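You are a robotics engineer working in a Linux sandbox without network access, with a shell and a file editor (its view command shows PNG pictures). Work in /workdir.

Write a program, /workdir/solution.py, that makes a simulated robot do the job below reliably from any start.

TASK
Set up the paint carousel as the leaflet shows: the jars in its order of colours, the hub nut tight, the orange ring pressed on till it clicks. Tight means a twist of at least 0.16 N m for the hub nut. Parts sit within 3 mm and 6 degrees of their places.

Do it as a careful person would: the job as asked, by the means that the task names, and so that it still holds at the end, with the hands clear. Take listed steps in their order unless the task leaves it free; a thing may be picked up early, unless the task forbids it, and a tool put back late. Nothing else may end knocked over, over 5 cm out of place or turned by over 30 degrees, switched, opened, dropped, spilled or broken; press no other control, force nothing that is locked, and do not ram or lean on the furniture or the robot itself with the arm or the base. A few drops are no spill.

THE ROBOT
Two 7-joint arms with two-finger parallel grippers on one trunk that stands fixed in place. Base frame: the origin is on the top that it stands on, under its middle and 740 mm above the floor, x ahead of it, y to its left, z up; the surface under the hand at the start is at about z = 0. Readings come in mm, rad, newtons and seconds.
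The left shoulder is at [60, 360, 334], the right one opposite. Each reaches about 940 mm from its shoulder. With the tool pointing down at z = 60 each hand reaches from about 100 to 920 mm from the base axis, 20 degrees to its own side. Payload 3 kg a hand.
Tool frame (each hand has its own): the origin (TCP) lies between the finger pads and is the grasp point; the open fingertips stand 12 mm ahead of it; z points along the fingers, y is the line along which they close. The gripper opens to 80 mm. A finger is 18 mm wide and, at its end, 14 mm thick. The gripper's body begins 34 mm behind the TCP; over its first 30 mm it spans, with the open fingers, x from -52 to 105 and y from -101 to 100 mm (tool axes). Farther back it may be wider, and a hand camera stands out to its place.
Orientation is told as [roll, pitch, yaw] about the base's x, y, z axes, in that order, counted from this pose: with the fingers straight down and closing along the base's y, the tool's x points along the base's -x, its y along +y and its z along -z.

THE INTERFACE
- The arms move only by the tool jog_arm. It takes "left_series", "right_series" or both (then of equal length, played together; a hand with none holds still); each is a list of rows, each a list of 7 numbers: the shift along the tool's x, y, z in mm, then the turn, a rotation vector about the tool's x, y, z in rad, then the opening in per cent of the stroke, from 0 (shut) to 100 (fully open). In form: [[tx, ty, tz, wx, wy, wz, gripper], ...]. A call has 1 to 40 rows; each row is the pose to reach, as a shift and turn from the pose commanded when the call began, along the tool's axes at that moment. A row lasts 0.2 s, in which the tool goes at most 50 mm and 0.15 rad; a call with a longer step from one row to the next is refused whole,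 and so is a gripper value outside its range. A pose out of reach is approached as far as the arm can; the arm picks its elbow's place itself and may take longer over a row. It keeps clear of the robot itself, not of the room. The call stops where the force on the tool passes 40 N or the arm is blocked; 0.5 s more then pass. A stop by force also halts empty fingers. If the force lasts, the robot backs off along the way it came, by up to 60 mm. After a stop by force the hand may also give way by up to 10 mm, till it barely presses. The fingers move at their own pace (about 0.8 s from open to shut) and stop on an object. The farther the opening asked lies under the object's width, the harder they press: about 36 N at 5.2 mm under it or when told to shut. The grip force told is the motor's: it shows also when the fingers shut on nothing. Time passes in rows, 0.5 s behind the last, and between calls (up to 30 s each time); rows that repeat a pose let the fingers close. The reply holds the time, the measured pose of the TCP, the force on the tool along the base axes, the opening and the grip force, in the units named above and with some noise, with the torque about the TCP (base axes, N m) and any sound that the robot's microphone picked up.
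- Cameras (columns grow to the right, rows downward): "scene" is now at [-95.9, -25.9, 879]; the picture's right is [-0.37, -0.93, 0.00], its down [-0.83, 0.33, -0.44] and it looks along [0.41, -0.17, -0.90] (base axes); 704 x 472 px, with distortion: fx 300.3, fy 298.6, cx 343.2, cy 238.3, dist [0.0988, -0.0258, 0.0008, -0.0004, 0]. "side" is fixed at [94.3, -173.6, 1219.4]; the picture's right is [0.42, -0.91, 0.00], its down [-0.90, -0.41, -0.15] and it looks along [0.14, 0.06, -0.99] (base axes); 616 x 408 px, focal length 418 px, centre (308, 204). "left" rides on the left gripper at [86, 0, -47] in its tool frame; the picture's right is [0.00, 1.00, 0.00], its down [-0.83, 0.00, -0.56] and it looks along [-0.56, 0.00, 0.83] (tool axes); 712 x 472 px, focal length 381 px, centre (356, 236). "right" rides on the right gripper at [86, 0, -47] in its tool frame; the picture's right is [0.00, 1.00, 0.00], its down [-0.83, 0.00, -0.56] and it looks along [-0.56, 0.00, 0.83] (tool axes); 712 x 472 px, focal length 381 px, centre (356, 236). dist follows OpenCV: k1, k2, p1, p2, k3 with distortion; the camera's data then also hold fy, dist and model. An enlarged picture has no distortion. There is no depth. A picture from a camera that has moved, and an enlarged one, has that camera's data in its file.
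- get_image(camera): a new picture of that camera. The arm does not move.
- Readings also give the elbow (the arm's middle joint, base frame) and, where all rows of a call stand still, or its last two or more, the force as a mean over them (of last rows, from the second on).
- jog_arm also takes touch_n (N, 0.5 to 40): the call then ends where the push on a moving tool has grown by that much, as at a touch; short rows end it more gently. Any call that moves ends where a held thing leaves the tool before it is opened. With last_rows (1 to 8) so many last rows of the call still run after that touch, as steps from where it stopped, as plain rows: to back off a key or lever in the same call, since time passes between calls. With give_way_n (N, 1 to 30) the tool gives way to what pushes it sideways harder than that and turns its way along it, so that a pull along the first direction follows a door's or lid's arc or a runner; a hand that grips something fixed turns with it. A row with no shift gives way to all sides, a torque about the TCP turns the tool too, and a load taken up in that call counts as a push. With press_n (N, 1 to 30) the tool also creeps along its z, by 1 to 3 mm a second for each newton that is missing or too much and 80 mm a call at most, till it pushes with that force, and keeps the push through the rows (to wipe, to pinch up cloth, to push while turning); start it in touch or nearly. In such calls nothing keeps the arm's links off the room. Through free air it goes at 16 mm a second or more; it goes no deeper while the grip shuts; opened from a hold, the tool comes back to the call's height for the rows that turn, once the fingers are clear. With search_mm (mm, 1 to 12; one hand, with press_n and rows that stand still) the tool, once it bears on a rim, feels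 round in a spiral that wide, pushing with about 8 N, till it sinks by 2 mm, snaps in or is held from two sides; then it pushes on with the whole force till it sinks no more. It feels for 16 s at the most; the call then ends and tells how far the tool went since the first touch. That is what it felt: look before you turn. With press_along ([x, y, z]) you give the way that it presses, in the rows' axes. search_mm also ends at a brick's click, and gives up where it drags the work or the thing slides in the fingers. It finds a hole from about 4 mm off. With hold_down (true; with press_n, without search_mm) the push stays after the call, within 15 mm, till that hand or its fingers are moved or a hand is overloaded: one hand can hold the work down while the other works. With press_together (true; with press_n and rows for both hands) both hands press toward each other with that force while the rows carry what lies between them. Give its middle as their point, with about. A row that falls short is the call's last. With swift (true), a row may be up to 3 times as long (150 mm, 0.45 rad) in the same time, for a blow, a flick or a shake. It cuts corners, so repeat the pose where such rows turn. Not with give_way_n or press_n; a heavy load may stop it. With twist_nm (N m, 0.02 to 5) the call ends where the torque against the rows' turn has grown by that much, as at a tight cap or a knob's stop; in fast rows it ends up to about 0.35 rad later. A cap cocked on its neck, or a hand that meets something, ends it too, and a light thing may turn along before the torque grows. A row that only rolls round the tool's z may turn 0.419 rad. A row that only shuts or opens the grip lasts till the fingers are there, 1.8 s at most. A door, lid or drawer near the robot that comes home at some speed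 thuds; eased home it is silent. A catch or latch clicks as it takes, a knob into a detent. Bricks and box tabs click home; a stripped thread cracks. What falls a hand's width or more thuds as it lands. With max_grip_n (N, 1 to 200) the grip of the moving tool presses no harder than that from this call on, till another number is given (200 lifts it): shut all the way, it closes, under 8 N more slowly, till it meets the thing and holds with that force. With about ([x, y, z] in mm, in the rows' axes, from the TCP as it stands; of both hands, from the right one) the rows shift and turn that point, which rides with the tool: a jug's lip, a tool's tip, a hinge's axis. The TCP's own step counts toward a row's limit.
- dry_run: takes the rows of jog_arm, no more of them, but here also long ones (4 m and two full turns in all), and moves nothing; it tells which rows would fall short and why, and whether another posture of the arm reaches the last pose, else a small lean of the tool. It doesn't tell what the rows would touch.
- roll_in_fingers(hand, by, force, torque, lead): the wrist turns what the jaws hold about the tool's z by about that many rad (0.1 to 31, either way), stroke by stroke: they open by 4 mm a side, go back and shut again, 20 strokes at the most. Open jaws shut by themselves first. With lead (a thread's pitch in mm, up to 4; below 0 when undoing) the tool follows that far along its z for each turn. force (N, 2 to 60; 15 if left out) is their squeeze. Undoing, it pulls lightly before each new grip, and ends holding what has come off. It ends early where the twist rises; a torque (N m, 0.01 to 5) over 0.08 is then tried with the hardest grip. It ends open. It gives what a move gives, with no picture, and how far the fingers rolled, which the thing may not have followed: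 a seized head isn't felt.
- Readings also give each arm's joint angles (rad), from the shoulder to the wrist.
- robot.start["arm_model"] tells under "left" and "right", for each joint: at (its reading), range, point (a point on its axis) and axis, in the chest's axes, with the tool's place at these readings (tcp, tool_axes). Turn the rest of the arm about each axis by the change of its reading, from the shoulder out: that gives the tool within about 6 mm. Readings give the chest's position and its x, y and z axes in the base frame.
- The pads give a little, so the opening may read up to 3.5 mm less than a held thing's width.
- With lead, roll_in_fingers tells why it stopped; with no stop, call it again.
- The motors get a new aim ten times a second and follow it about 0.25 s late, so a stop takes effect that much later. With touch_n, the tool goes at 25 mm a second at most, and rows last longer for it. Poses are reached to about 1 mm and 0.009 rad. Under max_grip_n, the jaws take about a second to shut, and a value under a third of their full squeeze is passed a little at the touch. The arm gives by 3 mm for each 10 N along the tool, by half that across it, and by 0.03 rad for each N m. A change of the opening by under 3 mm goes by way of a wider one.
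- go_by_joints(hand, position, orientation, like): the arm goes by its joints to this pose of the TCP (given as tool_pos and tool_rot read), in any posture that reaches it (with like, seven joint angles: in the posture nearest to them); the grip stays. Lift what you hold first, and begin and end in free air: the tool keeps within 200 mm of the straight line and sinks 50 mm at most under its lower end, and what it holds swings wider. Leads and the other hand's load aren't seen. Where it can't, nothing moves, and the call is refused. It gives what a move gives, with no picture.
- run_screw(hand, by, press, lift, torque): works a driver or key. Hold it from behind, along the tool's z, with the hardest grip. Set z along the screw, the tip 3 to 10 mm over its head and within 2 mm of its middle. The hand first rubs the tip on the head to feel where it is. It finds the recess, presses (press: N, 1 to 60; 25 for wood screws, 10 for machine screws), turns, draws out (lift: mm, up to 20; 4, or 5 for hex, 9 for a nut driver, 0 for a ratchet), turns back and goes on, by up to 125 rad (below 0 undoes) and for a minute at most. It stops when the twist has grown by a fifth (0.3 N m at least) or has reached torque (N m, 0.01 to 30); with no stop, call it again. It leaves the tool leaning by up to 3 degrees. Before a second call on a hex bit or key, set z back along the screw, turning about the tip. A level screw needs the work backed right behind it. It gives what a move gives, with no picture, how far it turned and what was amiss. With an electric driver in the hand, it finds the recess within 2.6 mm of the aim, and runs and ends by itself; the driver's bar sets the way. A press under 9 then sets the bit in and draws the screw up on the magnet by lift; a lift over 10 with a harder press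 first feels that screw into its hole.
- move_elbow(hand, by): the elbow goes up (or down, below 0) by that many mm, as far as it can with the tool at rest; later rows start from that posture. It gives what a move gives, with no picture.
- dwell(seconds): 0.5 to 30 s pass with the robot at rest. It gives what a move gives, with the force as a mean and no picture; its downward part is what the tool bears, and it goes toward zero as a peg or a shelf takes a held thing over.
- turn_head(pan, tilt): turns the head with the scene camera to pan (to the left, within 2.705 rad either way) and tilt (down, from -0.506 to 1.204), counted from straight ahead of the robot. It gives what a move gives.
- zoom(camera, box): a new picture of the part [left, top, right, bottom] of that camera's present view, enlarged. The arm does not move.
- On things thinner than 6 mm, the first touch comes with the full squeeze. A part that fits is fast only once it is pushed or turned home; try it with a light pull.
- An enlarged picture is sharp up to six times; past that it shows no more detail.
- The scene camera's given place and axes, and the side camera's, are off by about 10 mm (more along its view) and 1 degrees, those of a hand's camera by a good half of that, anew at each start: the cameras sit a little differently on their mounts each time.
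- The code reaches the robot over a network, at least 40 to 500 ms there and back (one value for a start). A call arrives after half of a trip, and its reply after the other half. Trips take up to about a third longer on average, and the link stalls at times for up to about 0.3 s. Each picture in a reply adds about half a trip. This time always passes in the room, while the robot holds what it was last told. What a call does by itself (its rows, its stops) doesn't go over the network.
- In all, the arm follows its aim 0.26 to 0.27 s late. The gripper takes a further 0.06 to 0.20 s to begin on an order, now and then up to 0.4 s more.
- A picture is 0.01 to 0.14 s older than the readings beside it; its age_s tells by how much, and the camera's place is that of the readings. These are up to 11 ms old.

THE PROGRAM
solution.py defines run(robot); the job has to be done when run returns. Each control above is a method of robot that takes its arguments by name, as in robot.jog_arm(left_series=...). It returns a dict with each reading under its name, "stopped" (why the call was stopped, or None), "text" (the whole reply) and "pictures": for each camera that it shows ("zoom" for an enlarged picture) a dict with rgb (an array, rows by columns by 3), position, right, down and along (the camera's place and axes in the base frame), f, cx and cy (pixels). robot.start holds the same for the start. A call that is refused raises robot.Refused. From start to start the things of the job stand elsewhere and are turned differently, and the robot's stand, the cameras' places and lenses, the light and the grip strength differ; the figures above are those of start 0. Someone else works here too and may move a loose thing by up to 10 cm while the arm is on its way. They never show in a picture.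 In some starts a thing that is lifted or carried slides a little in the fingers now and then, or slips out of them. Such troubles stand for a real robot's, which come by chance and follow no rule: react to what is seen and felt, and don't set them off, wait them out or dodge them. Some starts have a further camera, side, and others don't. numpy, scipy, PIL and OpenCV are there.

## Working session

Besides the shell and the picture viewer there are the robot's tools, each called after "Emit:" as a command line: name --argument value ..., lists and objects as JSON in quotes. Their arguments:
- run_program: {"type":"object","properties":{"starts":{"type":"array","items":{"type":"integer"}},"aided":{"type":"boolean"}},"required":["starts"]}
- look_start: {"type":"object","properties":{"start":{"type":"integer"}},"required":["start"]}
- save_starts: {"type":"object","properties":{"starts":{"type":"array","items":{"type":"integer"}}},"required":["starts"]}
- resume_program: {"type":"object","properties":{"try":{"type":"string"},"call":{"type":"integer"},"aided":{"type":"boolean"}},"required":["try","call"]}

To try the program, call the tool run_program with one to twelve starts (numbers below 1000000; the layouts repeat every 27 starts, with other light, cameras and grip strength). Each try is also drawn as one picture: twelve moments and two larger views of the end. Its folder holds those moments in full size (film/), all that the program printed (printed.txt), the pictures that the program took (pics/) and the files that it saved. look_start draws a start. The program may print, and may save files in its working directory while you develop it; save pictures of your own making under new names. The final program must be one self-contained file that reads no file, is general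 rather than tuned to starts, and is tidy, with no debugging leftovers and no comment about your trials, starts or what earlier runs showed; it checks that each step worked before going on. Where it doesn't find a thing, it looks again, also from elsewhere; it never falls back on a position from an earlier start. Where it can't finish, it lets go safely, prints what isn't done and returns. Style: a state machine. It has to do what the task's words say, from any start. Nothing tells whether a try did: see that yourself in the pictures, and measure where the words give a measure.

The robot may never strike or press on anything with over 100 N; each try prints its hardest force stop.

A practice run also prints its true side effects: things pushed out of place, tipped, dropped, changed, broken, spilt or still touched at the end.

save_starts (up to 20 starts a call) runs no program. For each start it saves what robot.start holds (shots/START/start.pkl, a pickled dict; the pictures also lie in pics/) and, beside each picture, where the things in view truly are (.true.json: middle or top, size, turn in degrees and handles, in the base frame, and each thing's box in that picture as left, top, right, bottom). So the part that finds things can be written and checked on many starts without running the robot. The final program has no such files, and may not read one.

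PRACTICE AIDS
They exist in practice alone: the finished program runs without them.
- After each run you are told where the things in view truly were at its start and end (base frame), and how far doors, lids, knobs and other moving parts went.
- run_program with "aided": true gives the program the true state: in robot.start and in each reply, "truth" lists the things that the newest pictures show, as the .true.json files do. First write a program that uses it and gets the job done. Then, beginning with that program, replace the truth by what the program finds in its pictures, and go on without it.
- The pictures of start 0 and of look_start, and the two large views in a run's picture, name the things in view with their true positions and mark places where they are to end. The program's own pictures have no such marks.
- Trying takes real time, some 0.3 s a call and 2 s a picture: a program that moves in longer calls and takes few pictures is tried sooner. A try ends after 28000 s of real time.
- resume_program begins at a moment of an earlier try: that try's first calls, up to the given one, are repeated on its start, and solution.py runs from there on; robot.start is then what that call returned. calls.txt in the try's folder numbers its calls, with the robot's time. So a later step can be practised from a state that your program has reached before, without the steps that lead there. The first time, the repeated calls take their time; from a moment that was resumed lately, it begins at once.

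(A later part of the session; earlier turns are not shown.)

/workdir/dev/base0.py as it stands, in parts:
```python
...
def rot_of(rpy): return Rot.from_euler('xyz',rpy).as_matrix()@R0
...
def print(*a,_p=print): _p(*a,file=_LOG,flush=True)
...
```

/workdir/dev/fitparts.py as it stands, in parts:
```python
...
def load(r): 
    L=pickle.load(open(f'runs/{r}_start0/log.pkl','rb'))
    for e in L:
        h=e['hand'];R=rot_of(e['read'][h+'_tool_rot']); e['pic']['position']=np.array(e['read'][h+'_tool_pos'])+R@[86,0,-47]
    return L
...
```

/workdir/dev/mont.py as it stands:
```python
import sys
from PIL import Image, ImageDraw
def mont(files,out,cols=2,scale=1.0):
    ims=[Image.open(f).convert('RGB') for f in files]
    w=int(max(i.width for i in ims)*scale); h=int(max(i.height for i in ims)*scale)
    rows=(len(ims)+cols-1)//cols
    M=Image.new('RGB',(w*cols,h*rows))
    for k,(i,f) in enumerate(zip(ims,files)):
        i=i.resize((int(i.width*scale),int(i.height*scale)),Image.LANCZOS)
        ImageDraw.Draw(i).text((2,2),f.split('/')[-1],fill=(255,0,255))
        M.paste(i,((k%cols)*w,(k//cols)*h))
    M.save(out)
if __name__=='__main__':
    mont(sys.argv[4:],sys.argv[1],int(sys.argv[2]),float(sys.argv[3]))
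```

View /workdir/v/a.png

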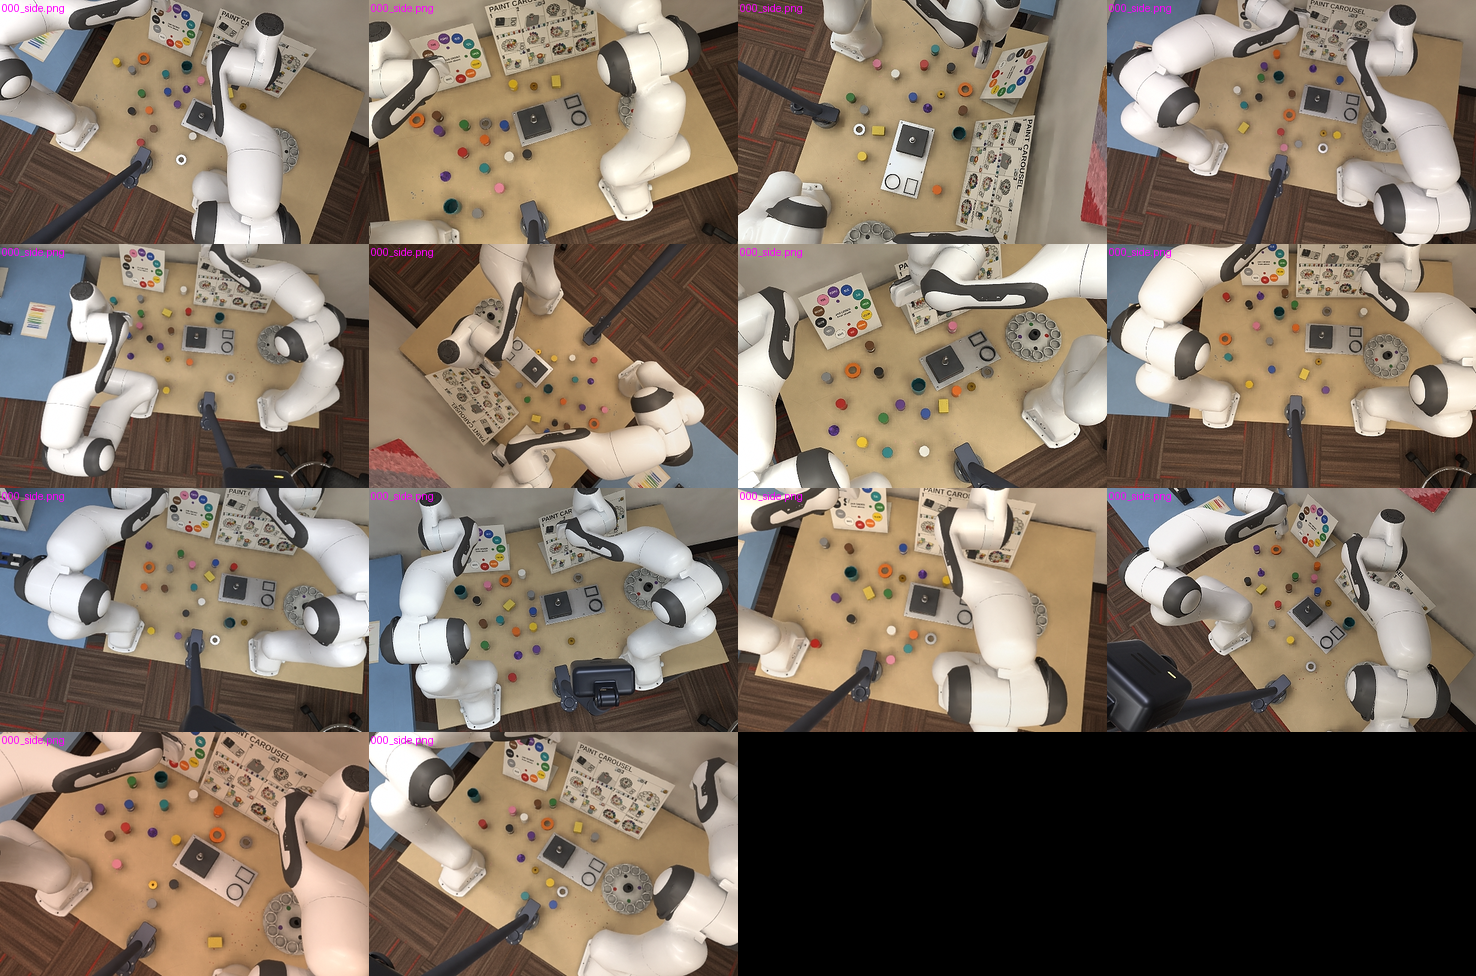

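```bash
cd /workdir; python3 - <<'E'
exec(open('dev/vis0.py').read())
import json,glob
fs=[]
for s in (4,8,11):
    L=pickle.load(open(f'runs/010_start{s}/log.pkl','rb'))
    for i,e in enumerate(L[:4]):
        Image.fromarray(e['pic']['rgb']).save(f'v/t{s}_{i}.png')
P=[]
for s in range(14):
    T={}
    for f in glob.glob(f'shots/{s}/pics/*.true.json'):
        d=json.load(open(f))
        for t in (d if isinstance(d,list) else d.get('things',d)): T[t['name']]=t
    c=np.array([t.get('centre',t.get('middle')) for n,t in T.items() if n!='turntable'])
    print(s,len(T),'tt',T['turntable'].get('centre') if 'turntable' in T else None,c.min(0)[:2],c.max(0)[:2])
E
python3 dev/mont.py v/a.png 2 1 v/t11_[0-3].png
```

```text
0 16 tt [321.0, -549.0, 16.0] [  86. -163.] [512. 331.]
1 16 tt [286.0, -558.0, 16.0] [100. -75.] [550. 272.]
2 16 tt [325.0, -458.0, 16.0] [  79. -171.] [542. 433.]
3 16 tt [298.0, -465.0, 16.0] [ 110. -234.] [563. 282.]
4 16 tt [381.0, -368.0, 16.0] [  65. -116.] [644. 577.]
5 16 tt [314.0, -517.0, 16.0] [ 100. -296.] [587. 335.]
6 16 tt [317.0, -495.0, 16.0] [ 117. -246.] [572. 368.]
7 16 tt [297.0, -441.0, 16.0] [ 109. -317.] [589. 371.]
8 16 tt [283.0, -536.0, 16.0] [  31. -154.] [482. 321.]
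9 16 tt [368.0, -505.0, 16.0] [  84. -192.] [568. 372.]
10 16 tt [336.0, -563.0, 16.0] [  57. -233.] [528. 311.]
11 16 tt [341.0, -262.0, 16.0] [195. -20.] [595. 662.]
12 16 tt [357.0, -424.0, 16.0] [ 135. -125.] [570. 416.]
13 16 tt [341.0, -301.0, 16.0] [ 72. -67.] [509. 532.]
```

View /workdir/v/a.png

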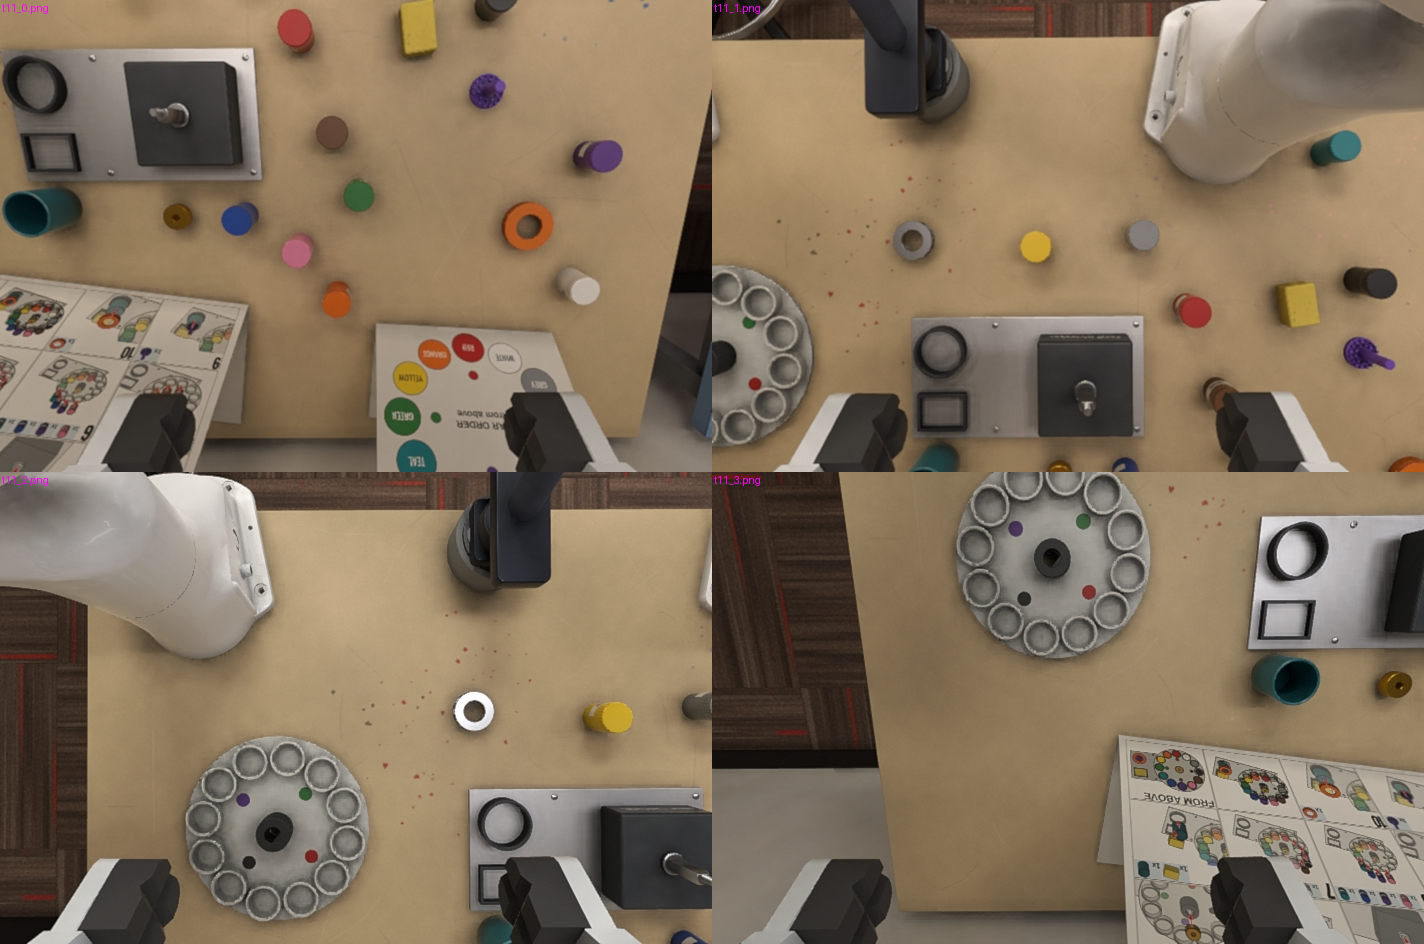

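```bash
cd /workdir; python3 - <<'E'
import pickle,numpy as np
exec(open('dev/base0.py').read())
np.set_printoptions(precision=2,suppress=True,linewidth=200)
for s in range(14):
    st=pickle.load(open(f'shots/{s}/start.pkl','rb'))
    o=[]
    for h in('left','right'):
        p=st['pictures'][h]; R=rot_of(st[h+'_tool_rot'])
        o+=[np.round(R.T@(np.array(p['position'])-st[h+'_tool_pos']),1),np.round(R.T@p['along'],3),round(p['f']),p['rgb'].shape[:2],[k for k in p if k not in('rgb','position','right','down','along','f','cx','cy','age_s')],np.round(st[h+'_tool_pos'])]
    print(s,*o)
print(st.keys())
E
python3 -c "import cv2,scipy,numpy,sys;print(cv2.__version__,scipy.__version__,numpy.__version__,sys.version)"
```

```text
0 [ 84.7  -0.5 -47.2] [-0.56 -0.    0.83] 381 (472, 712) [] [562. 204. 346.] [ 85.6  -0.3 -47.4] [-0.56 -0.    0.83] 381 (472, 712) [] [ 474. -222.  377.]
1 [ 86.2   1.3 -47.2] [-0.56 -0.    0.83] 381 (472, 712) [] [503. 200. 303.] [ 85.2   0.2 -47.3] [-0.56 -0.    0.83] 381 (472, 712) [] [ 694. -360.  303.]
2 [ 85.6   1.6 -47.4] [-0.56  0.    0.83] 381 (472, 712) [] [530. 323. 303.] [ 85.3   0.6 -47. ] [-0.56  0.    0.83] 381 (472, 712) [] [ 694. -360.  303.]
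3 [ 84.7  -0.5 -46.8] [-0.56  0.    0.83] 381 (472, 712) [] [571.  92. 305.] [ 85.8  -0.3 -47. ] [-0.56  0.    0.83] 381 (472, 712) [] [ 475. -251.  358.]
4 [ 86.8   1.3 -47.1] [-0.56  0.    0.83] 381 (472, 712) [] [300. 452. 346.] [ 85.8   0.5 -47.2] [-0.56  0.    0.83] 381 (472, 712) [] [655.  10. 310.]
5 [ 86.    1.7 -47. ] [-0.56 -0.    0.83] 381 (472, 712) [] [657. 118. 374.] [ 85.3   0.  -47. ] [-0.56  0.    0.83] 381 (472, 712) [] [ 469. -275.  335.]
6 [ 85.8   0.7 -45.9] [-0.56 -0.    0.83] 381 (472, 712) [] [565. 369. 351.] [ 85.4  -0.4 -47.1] [-0.56 -0.    0.83] 381 (472, 712) [] [478. -81. 362.]
7 [ 86.5   0.9 -46.9] [-0.56  0.    0.83] 381 (472, 712) [] [613. 192. 389.] [ 85.7   0.3 -47. ] [-0.56  0.    0.83] 381 (472, 712) [] [ 528. -294.  282.]
8 [ 86.2  -0.9 -47.1] [-0.56 -0.    0.83] 381 (472, 712) [] [525. 296. 315.] [ 86.2   0.3 -47. ] [-0.56 -0.    0.83] 381 (472, 712) [] [ 579. -203.  358.]
9 [ 85.9  -1.5 -47.3] [-0.56  0.    0.83] 381 (472, 712) [] [568. 308. 356.] [ 85.9   0.  -47.2] [-0.56  0.    0.83] 381 (472, 712) [] [ 515. -184.  341.]
10 [ 84.2  -1.6 -45.6] [-0.56 -0.    0.83] 381 (472, 712) [] [543. 202. 319.] [ 86.2  -0.6 -46.9] [-0.56  0.    0.83] 381 (472, 712) [] [ 478. -282.  351.]
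11 [ 86.3  -1.3 -46.8] [-0.56 -0.    0.83] 381 (472, 712) [] [398. 475. 391.] [ 86.5   0.1 -46.9] [-0.56 -0.    0.83] 381 (472, 712) [] [553.  81. 367.]
12 [ 84.6   1.1 -47.2] [-0.56 -0.    0.83] 381 (472, 712) [] [499. 246. 370.] [ 85.4  -0.3 -46.7] [-0.56 -0.    0.83] 381 (472, 712) [] [ 575. -243.  310.]
13 [ 84.7   0.9 -47.3] [-0.56 -0.    0.83] 381 (472, 712) [] [608. 314. 308.] [ 85.3  -0.2 -47. ] [-0.56 -0.    0.83] 381 (472, 712) [] [ 695. -360.  308.]
dict_keys(['stopped', 'text', 'clock', 'left_tool_pos', 'left_tool_rot', 'left_contact_force', 'left_moment', 'left_opening', 'left_grip_force', 'left_joint angles', 'left_elbow', 'right_tool_pos', 'right_tool_rot', 'right_contact_force', 'right_moment', 'right_opening', 'right_grip_force', 'right_joint angles', 'right_elbow', 'chest position', 'chest axes', 'head pan, tilt', 'pictures', 'arm_model'])
4.12.0 1.16.1 2.3.5 3.13.15 (main, Aug  5 2026, 12:25:43) [GCC 15.3.0]
```

```bash
mkdir -p /workdir/src; cd /workdir; cat > src/a_head.py <<'E'
"""Sets up the paint carousel as its leaflet shows.

Lengths are in mm, angles in rad, forces in N; poses are in the robot's base frame
unless said otherwise. The job is the state machine `Job` at the end of the file.
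"""
import itertools
import re
from collections import namedtuple

import cv2
import numpy as np
from scipy.optimize import least_squares, linear_sum_assignment
from scipy.spatial.transform import Rotation

E
cat > src/b_geom.py <<'E'

# ---------------------------------------------------------------- geometry

UP = np.array([0.0, 0.0, 1.0])
LEVEL = np.eye(3)
FINGERS_DOWN = np.diag([-1.0, 1.0, -1.0])


def wrap(angle, middle=0.0):
    return (angle - middle + np.pi) % (2 * np.pi) - np.pi + middle


def norm(v):
    return np.linalg.norm(v, axis=-1)


def unit(v):
    return v / np.maximum(norm(v), 1e-9)[..., None]


def heading(angle):
    """The level unit vector at that angle from the x axis."""
    return np.stack([np.cos(angle), np.sin(angle), np.zeros_like(angle)], -1)


def bearing_of(v):
    return np.arctan2(v[..., 1], v[..., 0])


def turned(rotvec):
    return Rotation.from_rotvec(rotvec).as_matrix()


def rotvec_of(axes):
    return Rotation.from_matrix(axes).as_rotvec()


def spun(yaw):
    return turned(yaw * UP)


def tool_axes(roll, pitch, yaw):
    return Rotation.from_euler("xyz", [roll, pitch, yaw]).as_matrix() @ FINGERS_DOWN


def tool_angles(axes):
    return Rotation.from_matrix(axes @ FINGERS_DOWN).as_euler("xyz")


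class Pose:
    """A place p and axes R (as columns); a * b is b taken in the frame of a."""

    def __init__(self, p, R=LEVEL):
        self.p, self.R = np.array(p, float), R

    def __mul__(self, other):
        return Pose(self.world(other.p), self.R @ other.R)

    def world(self, points):
        return np.asarray(points, float) @ self.R.T + self.p

    def local(self, points):
        return (np.asarray(points, float) - self.p) @ self.R

    def inverse(self):
        return Pose(-self.p @ self.R, self.R.T)

    def shifted(self, by):
        return Pose(self.p + by, self.R)

    def at_height(self, z):
        return Pose([self.p[0], self.p[1], z], self.R)

    @property
    def yaw(self):
        return bearing_of(self.R[:, 0])

    @property
    def lean(self):
        """The angle between its z axis and straight up."""
        return np.arccos(np.clip(self.R[2, 2], -1, 1))


def circle(radius, z, centre=(0, 0), count=48):
    """Points and tangents of a level circle."""
    a = np.arange(count) * 2 * np.pi / count
    return radius * heading(a) + [centre[0], centre[1], z], heading(a + np.pi / 2)


def segment(a, b, count):
    """Points and tangents of a straight edge, without its ends."""
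    a, b = np.asarray(a, float), np.asarray(b, float)
    along = np.linspace(0.1, 0.9, count)[:, None]
    return a + along * (b - a), np.tile(unit(b - a), (count, 1))


def joined(curves):
    return tuple(np.concatenate(column) for column in zip(*curves))


class Cylinder:
    """An upright round solid; its radius may grow to `top_radius`."""

    def __init__(self, radius, z0, z1, centre=(0, 0), top_radius=None):
        self.radii = radius, top_radius or radius
        self.centre = np.array([centre[0], centre[1], (z0 + z1) / 2])
        self.half = np.array([max(self.radii), max(self.radii), (z1 - z0) / 2])

    def distance(self, points):
        d = points - self.centre
        across = np.hypot(d[..., 0], d[..., 1]) - self.half[0]
        along = np.abs(d[..., 2]) - self.half[2]
        outside = np.hypot(np.maximum(across, 0), np.maximum(along, 0))
        return outside + np.minimum(np.maximum(across, along), 0)

    def hides(self, points, eye):
        p, d = points - self.centre, eye - points + 1e-7
        a = d[:, 0] ** 2 + d[:, 1] ** 2
        b = (p[:, 0] * d[:, 0] + p[:, 1] * d[:, 1]) / a
        c = (p[:, 0] ** 2 + p[:, 1] ** 2 - (min(self.radii) - 0.5) ** 2) / a
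        root = np.sqrt(np.maximum(b * b - c, 0))
        caps = (np.array([[-1], [1]]) * (self.half[2] - 0.5) - p[:, 2]) / d[:, 2]
        enter = np.maximum(np.maximum(-b - root, caps.min(0)), 0)
        return enter < np.minimum(np.minimum(-b + root, caps.max(0)), 1)

    def contour(self, eye):
        """Points and tangents of the outline that is seen from `eye`."""
        e, half, curves = eye - self.centre, self.half[2], []
        for radius, side in zip(self.radii, (-1, 1)):
            points, tangents = circle(radius, side * half, count=int(24 + radius))
            wall_seen = ((e - points)[:, :2] * points[:, :2]).sum(1) > 0
            rim = wall_seen != (side * e[2] > half)
            curves.append((points[rim], tangents[rim]))
        if norm(e[:2]) > 1.5 * self.half[0]:
            spread = np.arccos(self.half[0] / norm(e[:2]))
            for side in heading(bearing_of(e) + np.array([-spread, spread])):
                ends = self.radii[0] * side - half * UP, self.radii[1] * side + half * UP
                curves.append(segment(*ends, int(2 + half / 2)))
        points, tangents = joined(curves)
        return points + self.centre, tangents

    def skin(self):
        levels = zip(self.radii, self.centre[2] + self.half[2] * np.array([-1, 1]))
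        return joined(circle(r, z, self.centre, int(10 + r / 3)) for r, z in levels)[0]


class Box:
    """A solid box from corner `low` to corner `high`, its top edges rounded by `fillet`."""

    def __init__(self, low, high, fillet=0.0):
        self.centre = (np.array(low, float) + high) / 2
        self.half = np.abs(np.array(high, float) - low) / 2
        self.fillet = fillet

    def distance(self, points):
        d = np.abs(points - self.centre) - self.half
        return norm(np.maximum(d, 0)) + np.minimum(d.max(-1), 0)

    def hides(self, points, eye):
        half = self.half - 0.5 - 0.4 * self.fillet
        walls = (np.array([-half, half])[:, None] - (points - self.centre)) / (eye - points + 1e-7)
        return np.maximum(walls.min(0).max(1), 0) < np.minimum(walls.max(0).min(1), 1)

    def contour(self, eye):
        """Points and tangents of the outline that is seen from `eye`."""
        e, curves = eye - self.centre, [(np.zeros((0, 3)), np.zeros((0, 3)))]
        for (i, j), si, sj in itertools.product(((0, 1), (0, 2), (1, 2)), (-1, 1), (-1, 1)):
            if (si * e[i] > self.half[i]) == (sj * e[j] > self.half[j]):
                continue
            k, outward = 3 - i - j, si * LEVEL[i] + sj * LEVEL[j]
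            middle, arm = outward * self.half, LEVEL[k] * self.half[k]
            points, tangents = segment(middle - arm, middle + arm, int(2 + 2.5 * self.half[k] ** 0.5))
            if outward[2] >= 0:
                normals = unit(np.cross(tangents, e - points))
                points += self.fillet * (normals * np.sign(normals @ outward)[:, None] - outward)
            curves.append((points, tangents))
        points, tangents = joined(curves)
        return points + self.centre, tangents

    def skin(self, step=14.0):
        lines = [np.linspace(-h, h, int(2 * h / step) + 2) for h in self.half]
        grid = np.stack(np.meshgrid(*lines), -1).reshape(-1, 3)
        return grid[(np.abs(grid) > self.half - 1e-6).any(1)] + self.centre


class Shape:
    """Solids, and the marks (holes, dots, rims) on their upper faces."""

    def __init__(self, solids, marks=(), bulk=None):
        self.solids, self.marks, self.bulk = solids, list(marks), bulk or solids
        self.skin = np.concatenate([solid.skin() for solid in self.bulk])
        self.height = self.skin[:, 2].max()
        self.radius = norm(self.skin[:, :2]).max()

    def distance(self, points):
        return np.min([solid.distance(points) for solid in self.bulk], 0)

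    def hides(self, points, eye):
        return np.any([solid.hides(points, eye) for solid in self.solids], 0)

    def edges(self, eye):
        marks = [mark for mark in self.marks if eye[2] > mark[0][0, 2] + 10]
        points, tangents = joined([solid.contour(eye) for solid in self.solids] + marks)
        seen = ~self.hides(points, eye)
        return points[seen], tangents[seen]


class Body:
    """A shape at a pose."""

    def __init__(self, shape, pose):
        self.shape, self.pose = shape, pose

    def distance(self, points):
        return self.shape.distance(self.pose.local(points))

    def hides(self, points, eye):
        return self.shape.hides(self.pose.local(points), self.pose.local(eye))

    def skin(self):
        return self.pose.world(self.shape.skin)

    @property
    def middle(self):
        return self.pose.world(self.shape.height / 2 * UP)

E
cat > src/c_kit.py <<'E'

# ---------------------------------------------------------------- the kit
# The base's frame: origin under the shaft, x away from its front, y to its left.
# The turntable's frame: x toward the red dot.

JARS = ("red", "orange", "yellow", "green", "teal", "blue", "purple", "pink",
        "brown", "black", "grey", "white")  # anticlockwise from the red dot
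STEPS = ("bearing", "turntable", "nut") + JARS + ("sponge", "cup", "scrubber", "ring")

SOCKETS = 88.0 * heading(np.arange(12) * np.pi / 6) + 5 * UP
DOTS = 54.6 * heading(np.arange(4) * np.pi / 2) + 5 * UP
DOT_COLOURS = JARS[::3]
CUP_HOLDER, SPONGE_HOLDER = np.array([-35.0, -175.0, 5.0]), np.array([40.0, -175.0, 5.0])

BASE = Shape(
    [Box((-74.2, -214, 0), (74.2, 74, 5.6)), Box((-54.8, -54.8, 5.6), (54.8, 54.8, 44.8), 3.2),
     Cylinder(30.5, 5.6, 21, CUP_HOLDER), Box((17, -205, 5.6), (63, -145, 13.6)),
     Cylinder(12.2, 44.8, 49.6), Cylinder(4, 49.6, 100)])
TURNTABLE = Shape(
    [Cylinder(113, 0, 5), Cylinder(20, 5, 32)],
    [circle(r, 16, socket, 12) for socket in SOCKETS for r in (17.6, 21.1)]
    + [circle(8.2, 5, dot, 12) for dot in DOTS],
    bulk=[Cylinder(113, 0, 16), Cylinder(20, 0, 32)])
JAR = Shape([Cylinder(16.8, 0, 31), Cylinder(17.7, 31, 42)], bulk=[Cylinder(17.7, 0, 42)])
SHAPES = dict(
    dict.fromkeys(JARS, JAR),
    turntable=TURNTABLE,
    bearing=Shape([Cylinder(24, 0, 12)], [circle(13, 12, count=24)]),
    nut=Shape([Cylinder(10, 0, 5.5), Cylinder(16, 5.5, 18)], [circle(5, 18, count=12)]),
    sponge=Shape([Box((-25, -18, 0), (25, 18, 26), 2.0)]),
    cup=Shape([Cylinder(25, 0, 56, top_radius=26.7)], [circle(23.7, 56, count=24)]),
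    scrubber=Shape([Cylinder(19.6, 0, 5), Cylinder(6, 5, 48)],
                   bulk=[Cylinder(19.6, 0, 14), Cylinder(7, 0, 48)]),
    ring=Shape([Cylinder(30, 0, 14)], [circle(16, 14, count=24)]))

# The two cards stand on their lower edge (y along it) and lean back.
CARD_SIZES, CARD_LEAN = ((418, 305), (243, 243)), 0.52

E
cat > src/d_vision.py <<'E'

# ---------------------------------------------------------------- pictures

CAMERA_PLACE = np.array([86.0, 0.0, -47.0])  # in the tool's frame


def finger_shape(opening):
    """The two fingers in the tool's frame."""
    return Shape([Box((-x, side * (opening / 2 + inner), z0), (x, side * (opening / 2 + outer), z1))
                  for side in (-1, 1)
                  for x, inner, outer, z0, z1 in ((9, 0, 14.5, -6, 12), (10.5, 0, 20, -16, -6),
                                                  (10.5, 0, 26, -34, -16))])


class Lens:
    """What is learned about a hand's camera: how it sits on its mount, how it shows the table."""

    def __init__(self):
        self.mount = Pose([0, 0, 0])
        self.table = None


class View:
    """One picture of a hand's camera. Colours are `tones`: logarithms, relative to the table,
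    of (green, red / green, blue / green)."""

    def __init__(self, picture, tool, opening, lens):
        axes = np.array([picture["right"], picture["down"], picture["along"]], float).T
        self.nominal = Pose(tool.world(CAMERA_PLACE), Rotation.from_matrix(axes).as_matrix())
        self.tool, self.lens = tool, lens
        self.fingers = Body(finger_shape(opening), tool)
        self.focus, self.centre = picture["f"], np.array([picture["cx"], picture["cy"]]) - 0.5
        self.image = cv2.GaussianBlur(picture["rgb"].astype(np.float32), (0, 0), 0.7)
        self.size = np.array(self.image.shape[1::-1])
        self.clear = 1 - self.cover([self.fingers], 9)
        self.tones = self.measure_tones()
        chroma = norm(self.tones[..., 1:] / np.float32([0.09, 0.11]))
        self.table = np.clip(2 - chroma, 0, 1) * np.clip(5 + 5 * self.tones[..., 0], 0, 1)

    def measure_tones(self):
        red, green, blue = cv2.split(np.log(self.image + 6))
        tones = cv2.merge([green, red - green, blue - green])
        sample = tones[::4, ::4][self.clear[::4, ::4] > 0]
        if self.lens.table is None:
            self.lens.table = self.commonest_warm_tone(sample)
        like = sample[norm(sample[:, 1:] - self.lens.table[1:]) < 0.05]
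        if len(like) > 0.03 * len(sample):
            self.lens.table = np.float32([np.percentile(like[:, 0], 60), *self.lens.table[1:]])
        return tones - self.lens.table

    @staticmethod
    def commonest_warm_tone(sample):
        bright = sample[sample[:, 0] > np.percentile(sample[:, 0], 70) - 0.35]
        warmth = bright[:, 1] - bright[:, 2]
        guesses = bright[warmth >= np.percentile(warmth, 40)][::50]
        support = [(norm(bright[::5, 1:] - guess[1:]) < 0.03).sum() for guess in guesses]
        return np.median(bright[norm(bright[:, 1:] - guesses[np.argmax(support), 1:]) < 0.05], 0)

    @property
    def camera(self):
        return self.nominal * self.lens.mount

    def project(self, points):
        d = self.camera.local(points)
        return d[..., :2] / np.maximum(d[..., 2:], 1) * self.focus + self.centre

    def on_level(self, pixels, z):
        camera, pixels = self.camera, np.asarray(pixels, float)
        rays = np.concatenate([(pixels - self.centre) / self.focus, np.ones_like(pixels[..., :1])], -1)
        rays = rays @ camera.R.T
        return camera.p + rays * (z - camera.p[2]) / np.minimum(rays[..., 2:], -0.05)

    def scale(self, point):
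        """Millimetres per pixel there."""
        return max(self.camera.local(point)[2], 30) / self.focus

    def cover(self, bodies, grow=0):
        """A mask of the pixels that these bodies cover."""
        mask = np.zeros(self.size[::-1], np.uint8)
        for body in bodies:
            for solid in body.shape.solids:
                points = body.pose.world(solid.skin())
                points = points[self.camera.local(points)[:, 2] > 5]
                if len(points) > 2:
                    hull = cv2.convexHull(np.int32(np.round(self.project(points))))
                    cv2.fillConvexPoly(mask, hull, 1)
        return cv2.dilate(mask, np.ones((2 * grow + 1,) * 2, np.uint8)).astype(np.float32)

    @staticmethod
    def read(layer, pixels):
        grid = np.float32(pixels).reshape(-1, pixels.shape[-2], 2)
        values = cv2.remap(layer, grid, None, cv2.INTER_LINEAR)
        return values.reshape(pixels.shape[:-1] + layer.shape[2:])

    def shows(self, points, blockers=()):
        """Which points lie in the picture with nothing known in front of them."""
        pixels = self.project(points)
        seen = ((pixels > 4) & (pixels < self.size - 5)).all(1)
        for body in [self.fingers, *blockers]:
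            seen &= ~body.hides(points, self.camera.p)
        return seen

    def find_edges(self, points, tangents, reach, layer=None):
        """The nearest strong edge within `reach` pixels across each point of a curve:
        its pixel, its normal and whether there is one."""
        pixels = self.project(points)
        along = unit(self.project(points + 0.1 * tangents) - pixels)
        normals = along[:, ::-1] * [1, -1]
        offsets = np.arange(-reach - 1, reach + 1.01, 0.5)
        line = pixels[:, None] + offsets[:, None] * normals[:, None]
        layer = self.image if layer is None else 100 * layer
        profile = sum(self.read(layer, line + k * along[:, None]) for k in (-1.5, 0, 1.5)) / 3
        slope = norm((profile[:, 2:] - profile[:, :-2]).reshape(len(points), len(offsets) - 2, -1))
        offsets = offsets[1:-1]
        best = np.clip((slope * np.exp(-0.5 * (offsets / reach) ** 2)).argmax(1), 1, len(offsets) - 2)
        before, peak, after = (slope[np.arange(len(points)), best + k] for k in (-1, 0, 1))
        shift = 0.5 * (before - after) / np.minimum(before - 2 * peak + after, -1e-6)
        found = (peak >= before) & (peak >= after) & (peak > 4)
        return pixels + (offsets[best] + 0.5 * np.clip(shift, -1, 1))[:, None] * normals, normals, found


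Fit = namedtuple("Fit", "pose quality count")
SLIDE, SLIDE_AND_SPIN, IN_SPACE = (0, 1), (0, 1, 5), (0, 1, 2, 3, 4)


def nudged(pose, change, about):
    """The pose shifted by change[:3] and turned by change[3:] / 50 in the frame `about`."""
    turn = turned(about.R @ change[3:] / 50)
    return Pose(about.p + about.R @ change[:3] + turn @ (pose.p - about.p), turn @ pose.R)


def gather_edges(view, shape, pose, reach, blockers=(), layer=None):
    """Matches a shape's edges with the picture's; also tells how many were looked for."""
    points, tangents = shape.edges(pose.local(view.camera.p))
    seen = view.shows(pose.world(points), blockers)
    if seen.sum() < 8:
        return None
    points, scale = points[seen], view.scale(pose.world(points[seen].mean(0)))
    pixels, normals, found = view.find_edges(pose.world(points), tangents[seen] @ pose.R.T,
                                             max(2.0, reach / scale), layer)
    return view, points[found], pixels[found], normals[found], scale, len(points)


def edge_gaps(matches, pose):
    return np.concatenate([((view.project(pose.world(points)) - pixels) * normals).sum(1) * scale
                           for view, points, pixels, normals, scale, _ in matches])


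def edge_quality(matches, pose):
    limits = np.concatenate([np.full(len(m[1]), 0.45 + 0.6 * m[4]) for m in matches])
    count = sum(m[5] for m in matches)
    return Fit(pose, (np.abs(edge_gaps(matches, pose)) < limits).sum() / count, count)


def fit_pose(views, shape, pose, freedoms, reaches=(4, 2, 1), blockers=(), about=None):
    """Moves a shape along those freedoms (x, y, z, turns about them; in the frame `about`,
    else level at its middle) until its edges lie on the pictures' edges."""
    select = np.eye(6)[list(freedoms)]
    for reach in reaches:
        matches = [m for m in (gather_edges(v, shape, pose, reach, blockers) for v in views) if m]
        if not matches:
            return Fit(pose, 0.0, 0)
        frame, start = about or Pose(Body(shape, pose).middle), pose

        def gaps(x):
            return np.append(edge_gaps(matches, nudged(start, x @ select, frame)), 0.05 * x)

        x = least_squares(gaps, np.zeros(len(select)), loss="cauchy", f_scale=reach / 4, max_nfev=8).x
        pose = nudged(start, x @ select, frame)
    return edge_quality(matches, pose)


def fit_mount(views, lens, base, blockers=()):
    """Fits a camera's mount and the base's pose together to that camera's pictures of the base."""
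    plate = Shape([BASE.solids[0]])
    stages = [(plate, reach) for reach in (22, 14, 8)] + [(BASE, reach) for reach in (4, 3, 2, 1.5, 1, 1)]
    mount, spin = np.zeros(6), np.eye(6)[list(SLIDE_AND_SPIN)]
    for shape, reach in stages:
        start = base
        hiding = [Body(Shape(BASE.solids[1:]), base), *blockers] if shape is plate else blockers
        matches = [gather_edges(v, shape, base, reach, hiding, v.table if shape is plate else None)
                   for v in views]
        matches = [m for m in matches if m]
        if not matches:
            return Fit(base, 0.0, 0)

        def gaps(x):
            lens.mount = Pose(x[:3], turned(x[3:6] / 500))
            pose = nudged(start, x[6:] @ spin, Pose(start.p))
            return np.append(edge_gaps(matches, pose), 0.015 * reach * x[:6])

        x = least_squares(gaps, np.append(mount, [0, 0, 0]), loss="cauchy", f_scale=reach / 4, max_nfev=12).x
        gaps(x)
        mount, base = x[:6], nudged(start, x[6:] @ spin, Pose(start.p))
    return edge_quality(matches, base)

E
cat > dev/lib.py <<'E'
import os,sys,glob,pickle,time
os.environ['OMP_NUM_THREADS']='1'; os.environ['OPENBLAS_NUM_THREADS']='1'
for f in sorted(glob.glob('/workdir/src/*.py')): exec(compile(open(f).read(),f,'exec'))
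from PIL import Image
np.set_printoptions(precision=2,suppress=True,linewidth=200)
def mkview(e,lens):
    h=e['hand']; r=e['read']; return View(e['pic'],Pose(r[h+'_tool_pos'],tool_axes(*r[h+'_tool_rot'])),r[h+'_opening'],lens[h])
def lenses(): return {'left':Lens(),'right':Lens()}
def draw(v,bodies,k=1,blockers=()):
    im=cv2.resize(np.uint8(v.image),None,fx=k,fy=k,interpolation=cv2.INTER_CUBIC)
    for b in bodies:
        P,_=b.shape.edges(b.pose.local(v.camera.p)); P=b.pose.world(P); P=P[v.shows(P,blockers)] if len(P) else P
        for u in v.project(P): cv2.circle(im,tuple(np.round((u+.5)*k-.5).astype(int)),1,(0,255,0),-1)
    return im
def sheet(ims,cols,name='/workdir/v/a.png',scale=1):
    ims=[cv2.resize(np.uint8(i if i.ndim==3 else np.dstack([i]*3)),None,fx=scale,fy=scale,interpolation=cv2.INTER_AREA) for i in ims]
    h=max(i.shape[0] for i in ims); w=max(i.shape[1] for i in ims); M=np.zeros((h*((len(ims)+cols-1)//cols),w*cols,3),np.uint8)
    for k,i in enumerate(ims): M[k//cols*h:k//cols*h+i.shape[0],k%cols*w:k%cols*w+i.shape[1]]=i
    Image.fromarray(M).save(name)
E
cat > /tmp/t1.py <<'E'
exec(open('/workdir/dev/lib.py').read())
ims=[]
for s in (0,4,8,11):
    L=pickle.load(open(f'runs/010_start{s}/log.pkl','rb')); le=lenses()
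    for e in L[:4]:
        t=time.time(); v=mkview(e,le); print(s,le[e['hand']].table,round(time.time()-t,2))
        ims.append(np.dstack([v.table*255*v.clear,v.image[...,1]*.6,v.image[...,2]*.6]))
sheet(ims,4,scale=.55)
E
python3 /tmp/t1.py
```

```text
0 [ 5.07  0.12 -0.23] 0.11
0 [ 5.2   0.12 -0.23] 0.05
0 [ 5.31  0.1  -0.21] 0.07
0 [ 5.19  0.1  -0.21] 0.04
4 [ 5.02  0.11 -0.24] 0.06
4 [ 5.02  0.11 -0.24] 0.03
4 [ 4.86  0.13 -0.26] 0.06
4 [ 4.77  0.13 -0.26] 0.03
8 [ 4.97  0.12 -0.25] 0.06
8 [ 4.95  0.12 -0.25] 0.03
8 [ 4.98  0.12 -0.25] 0.06
8 [ 4.79  0.12 -0.25] 0.03
11 [ 4.94  0.17 -0.28] 0.07
11 [ 4.98  0.17 -0.28] 0.03
11 [ 5.03  0.14 -0.26] 0.05
11 [ 4.88  0.14 -0.26] 0.03
```

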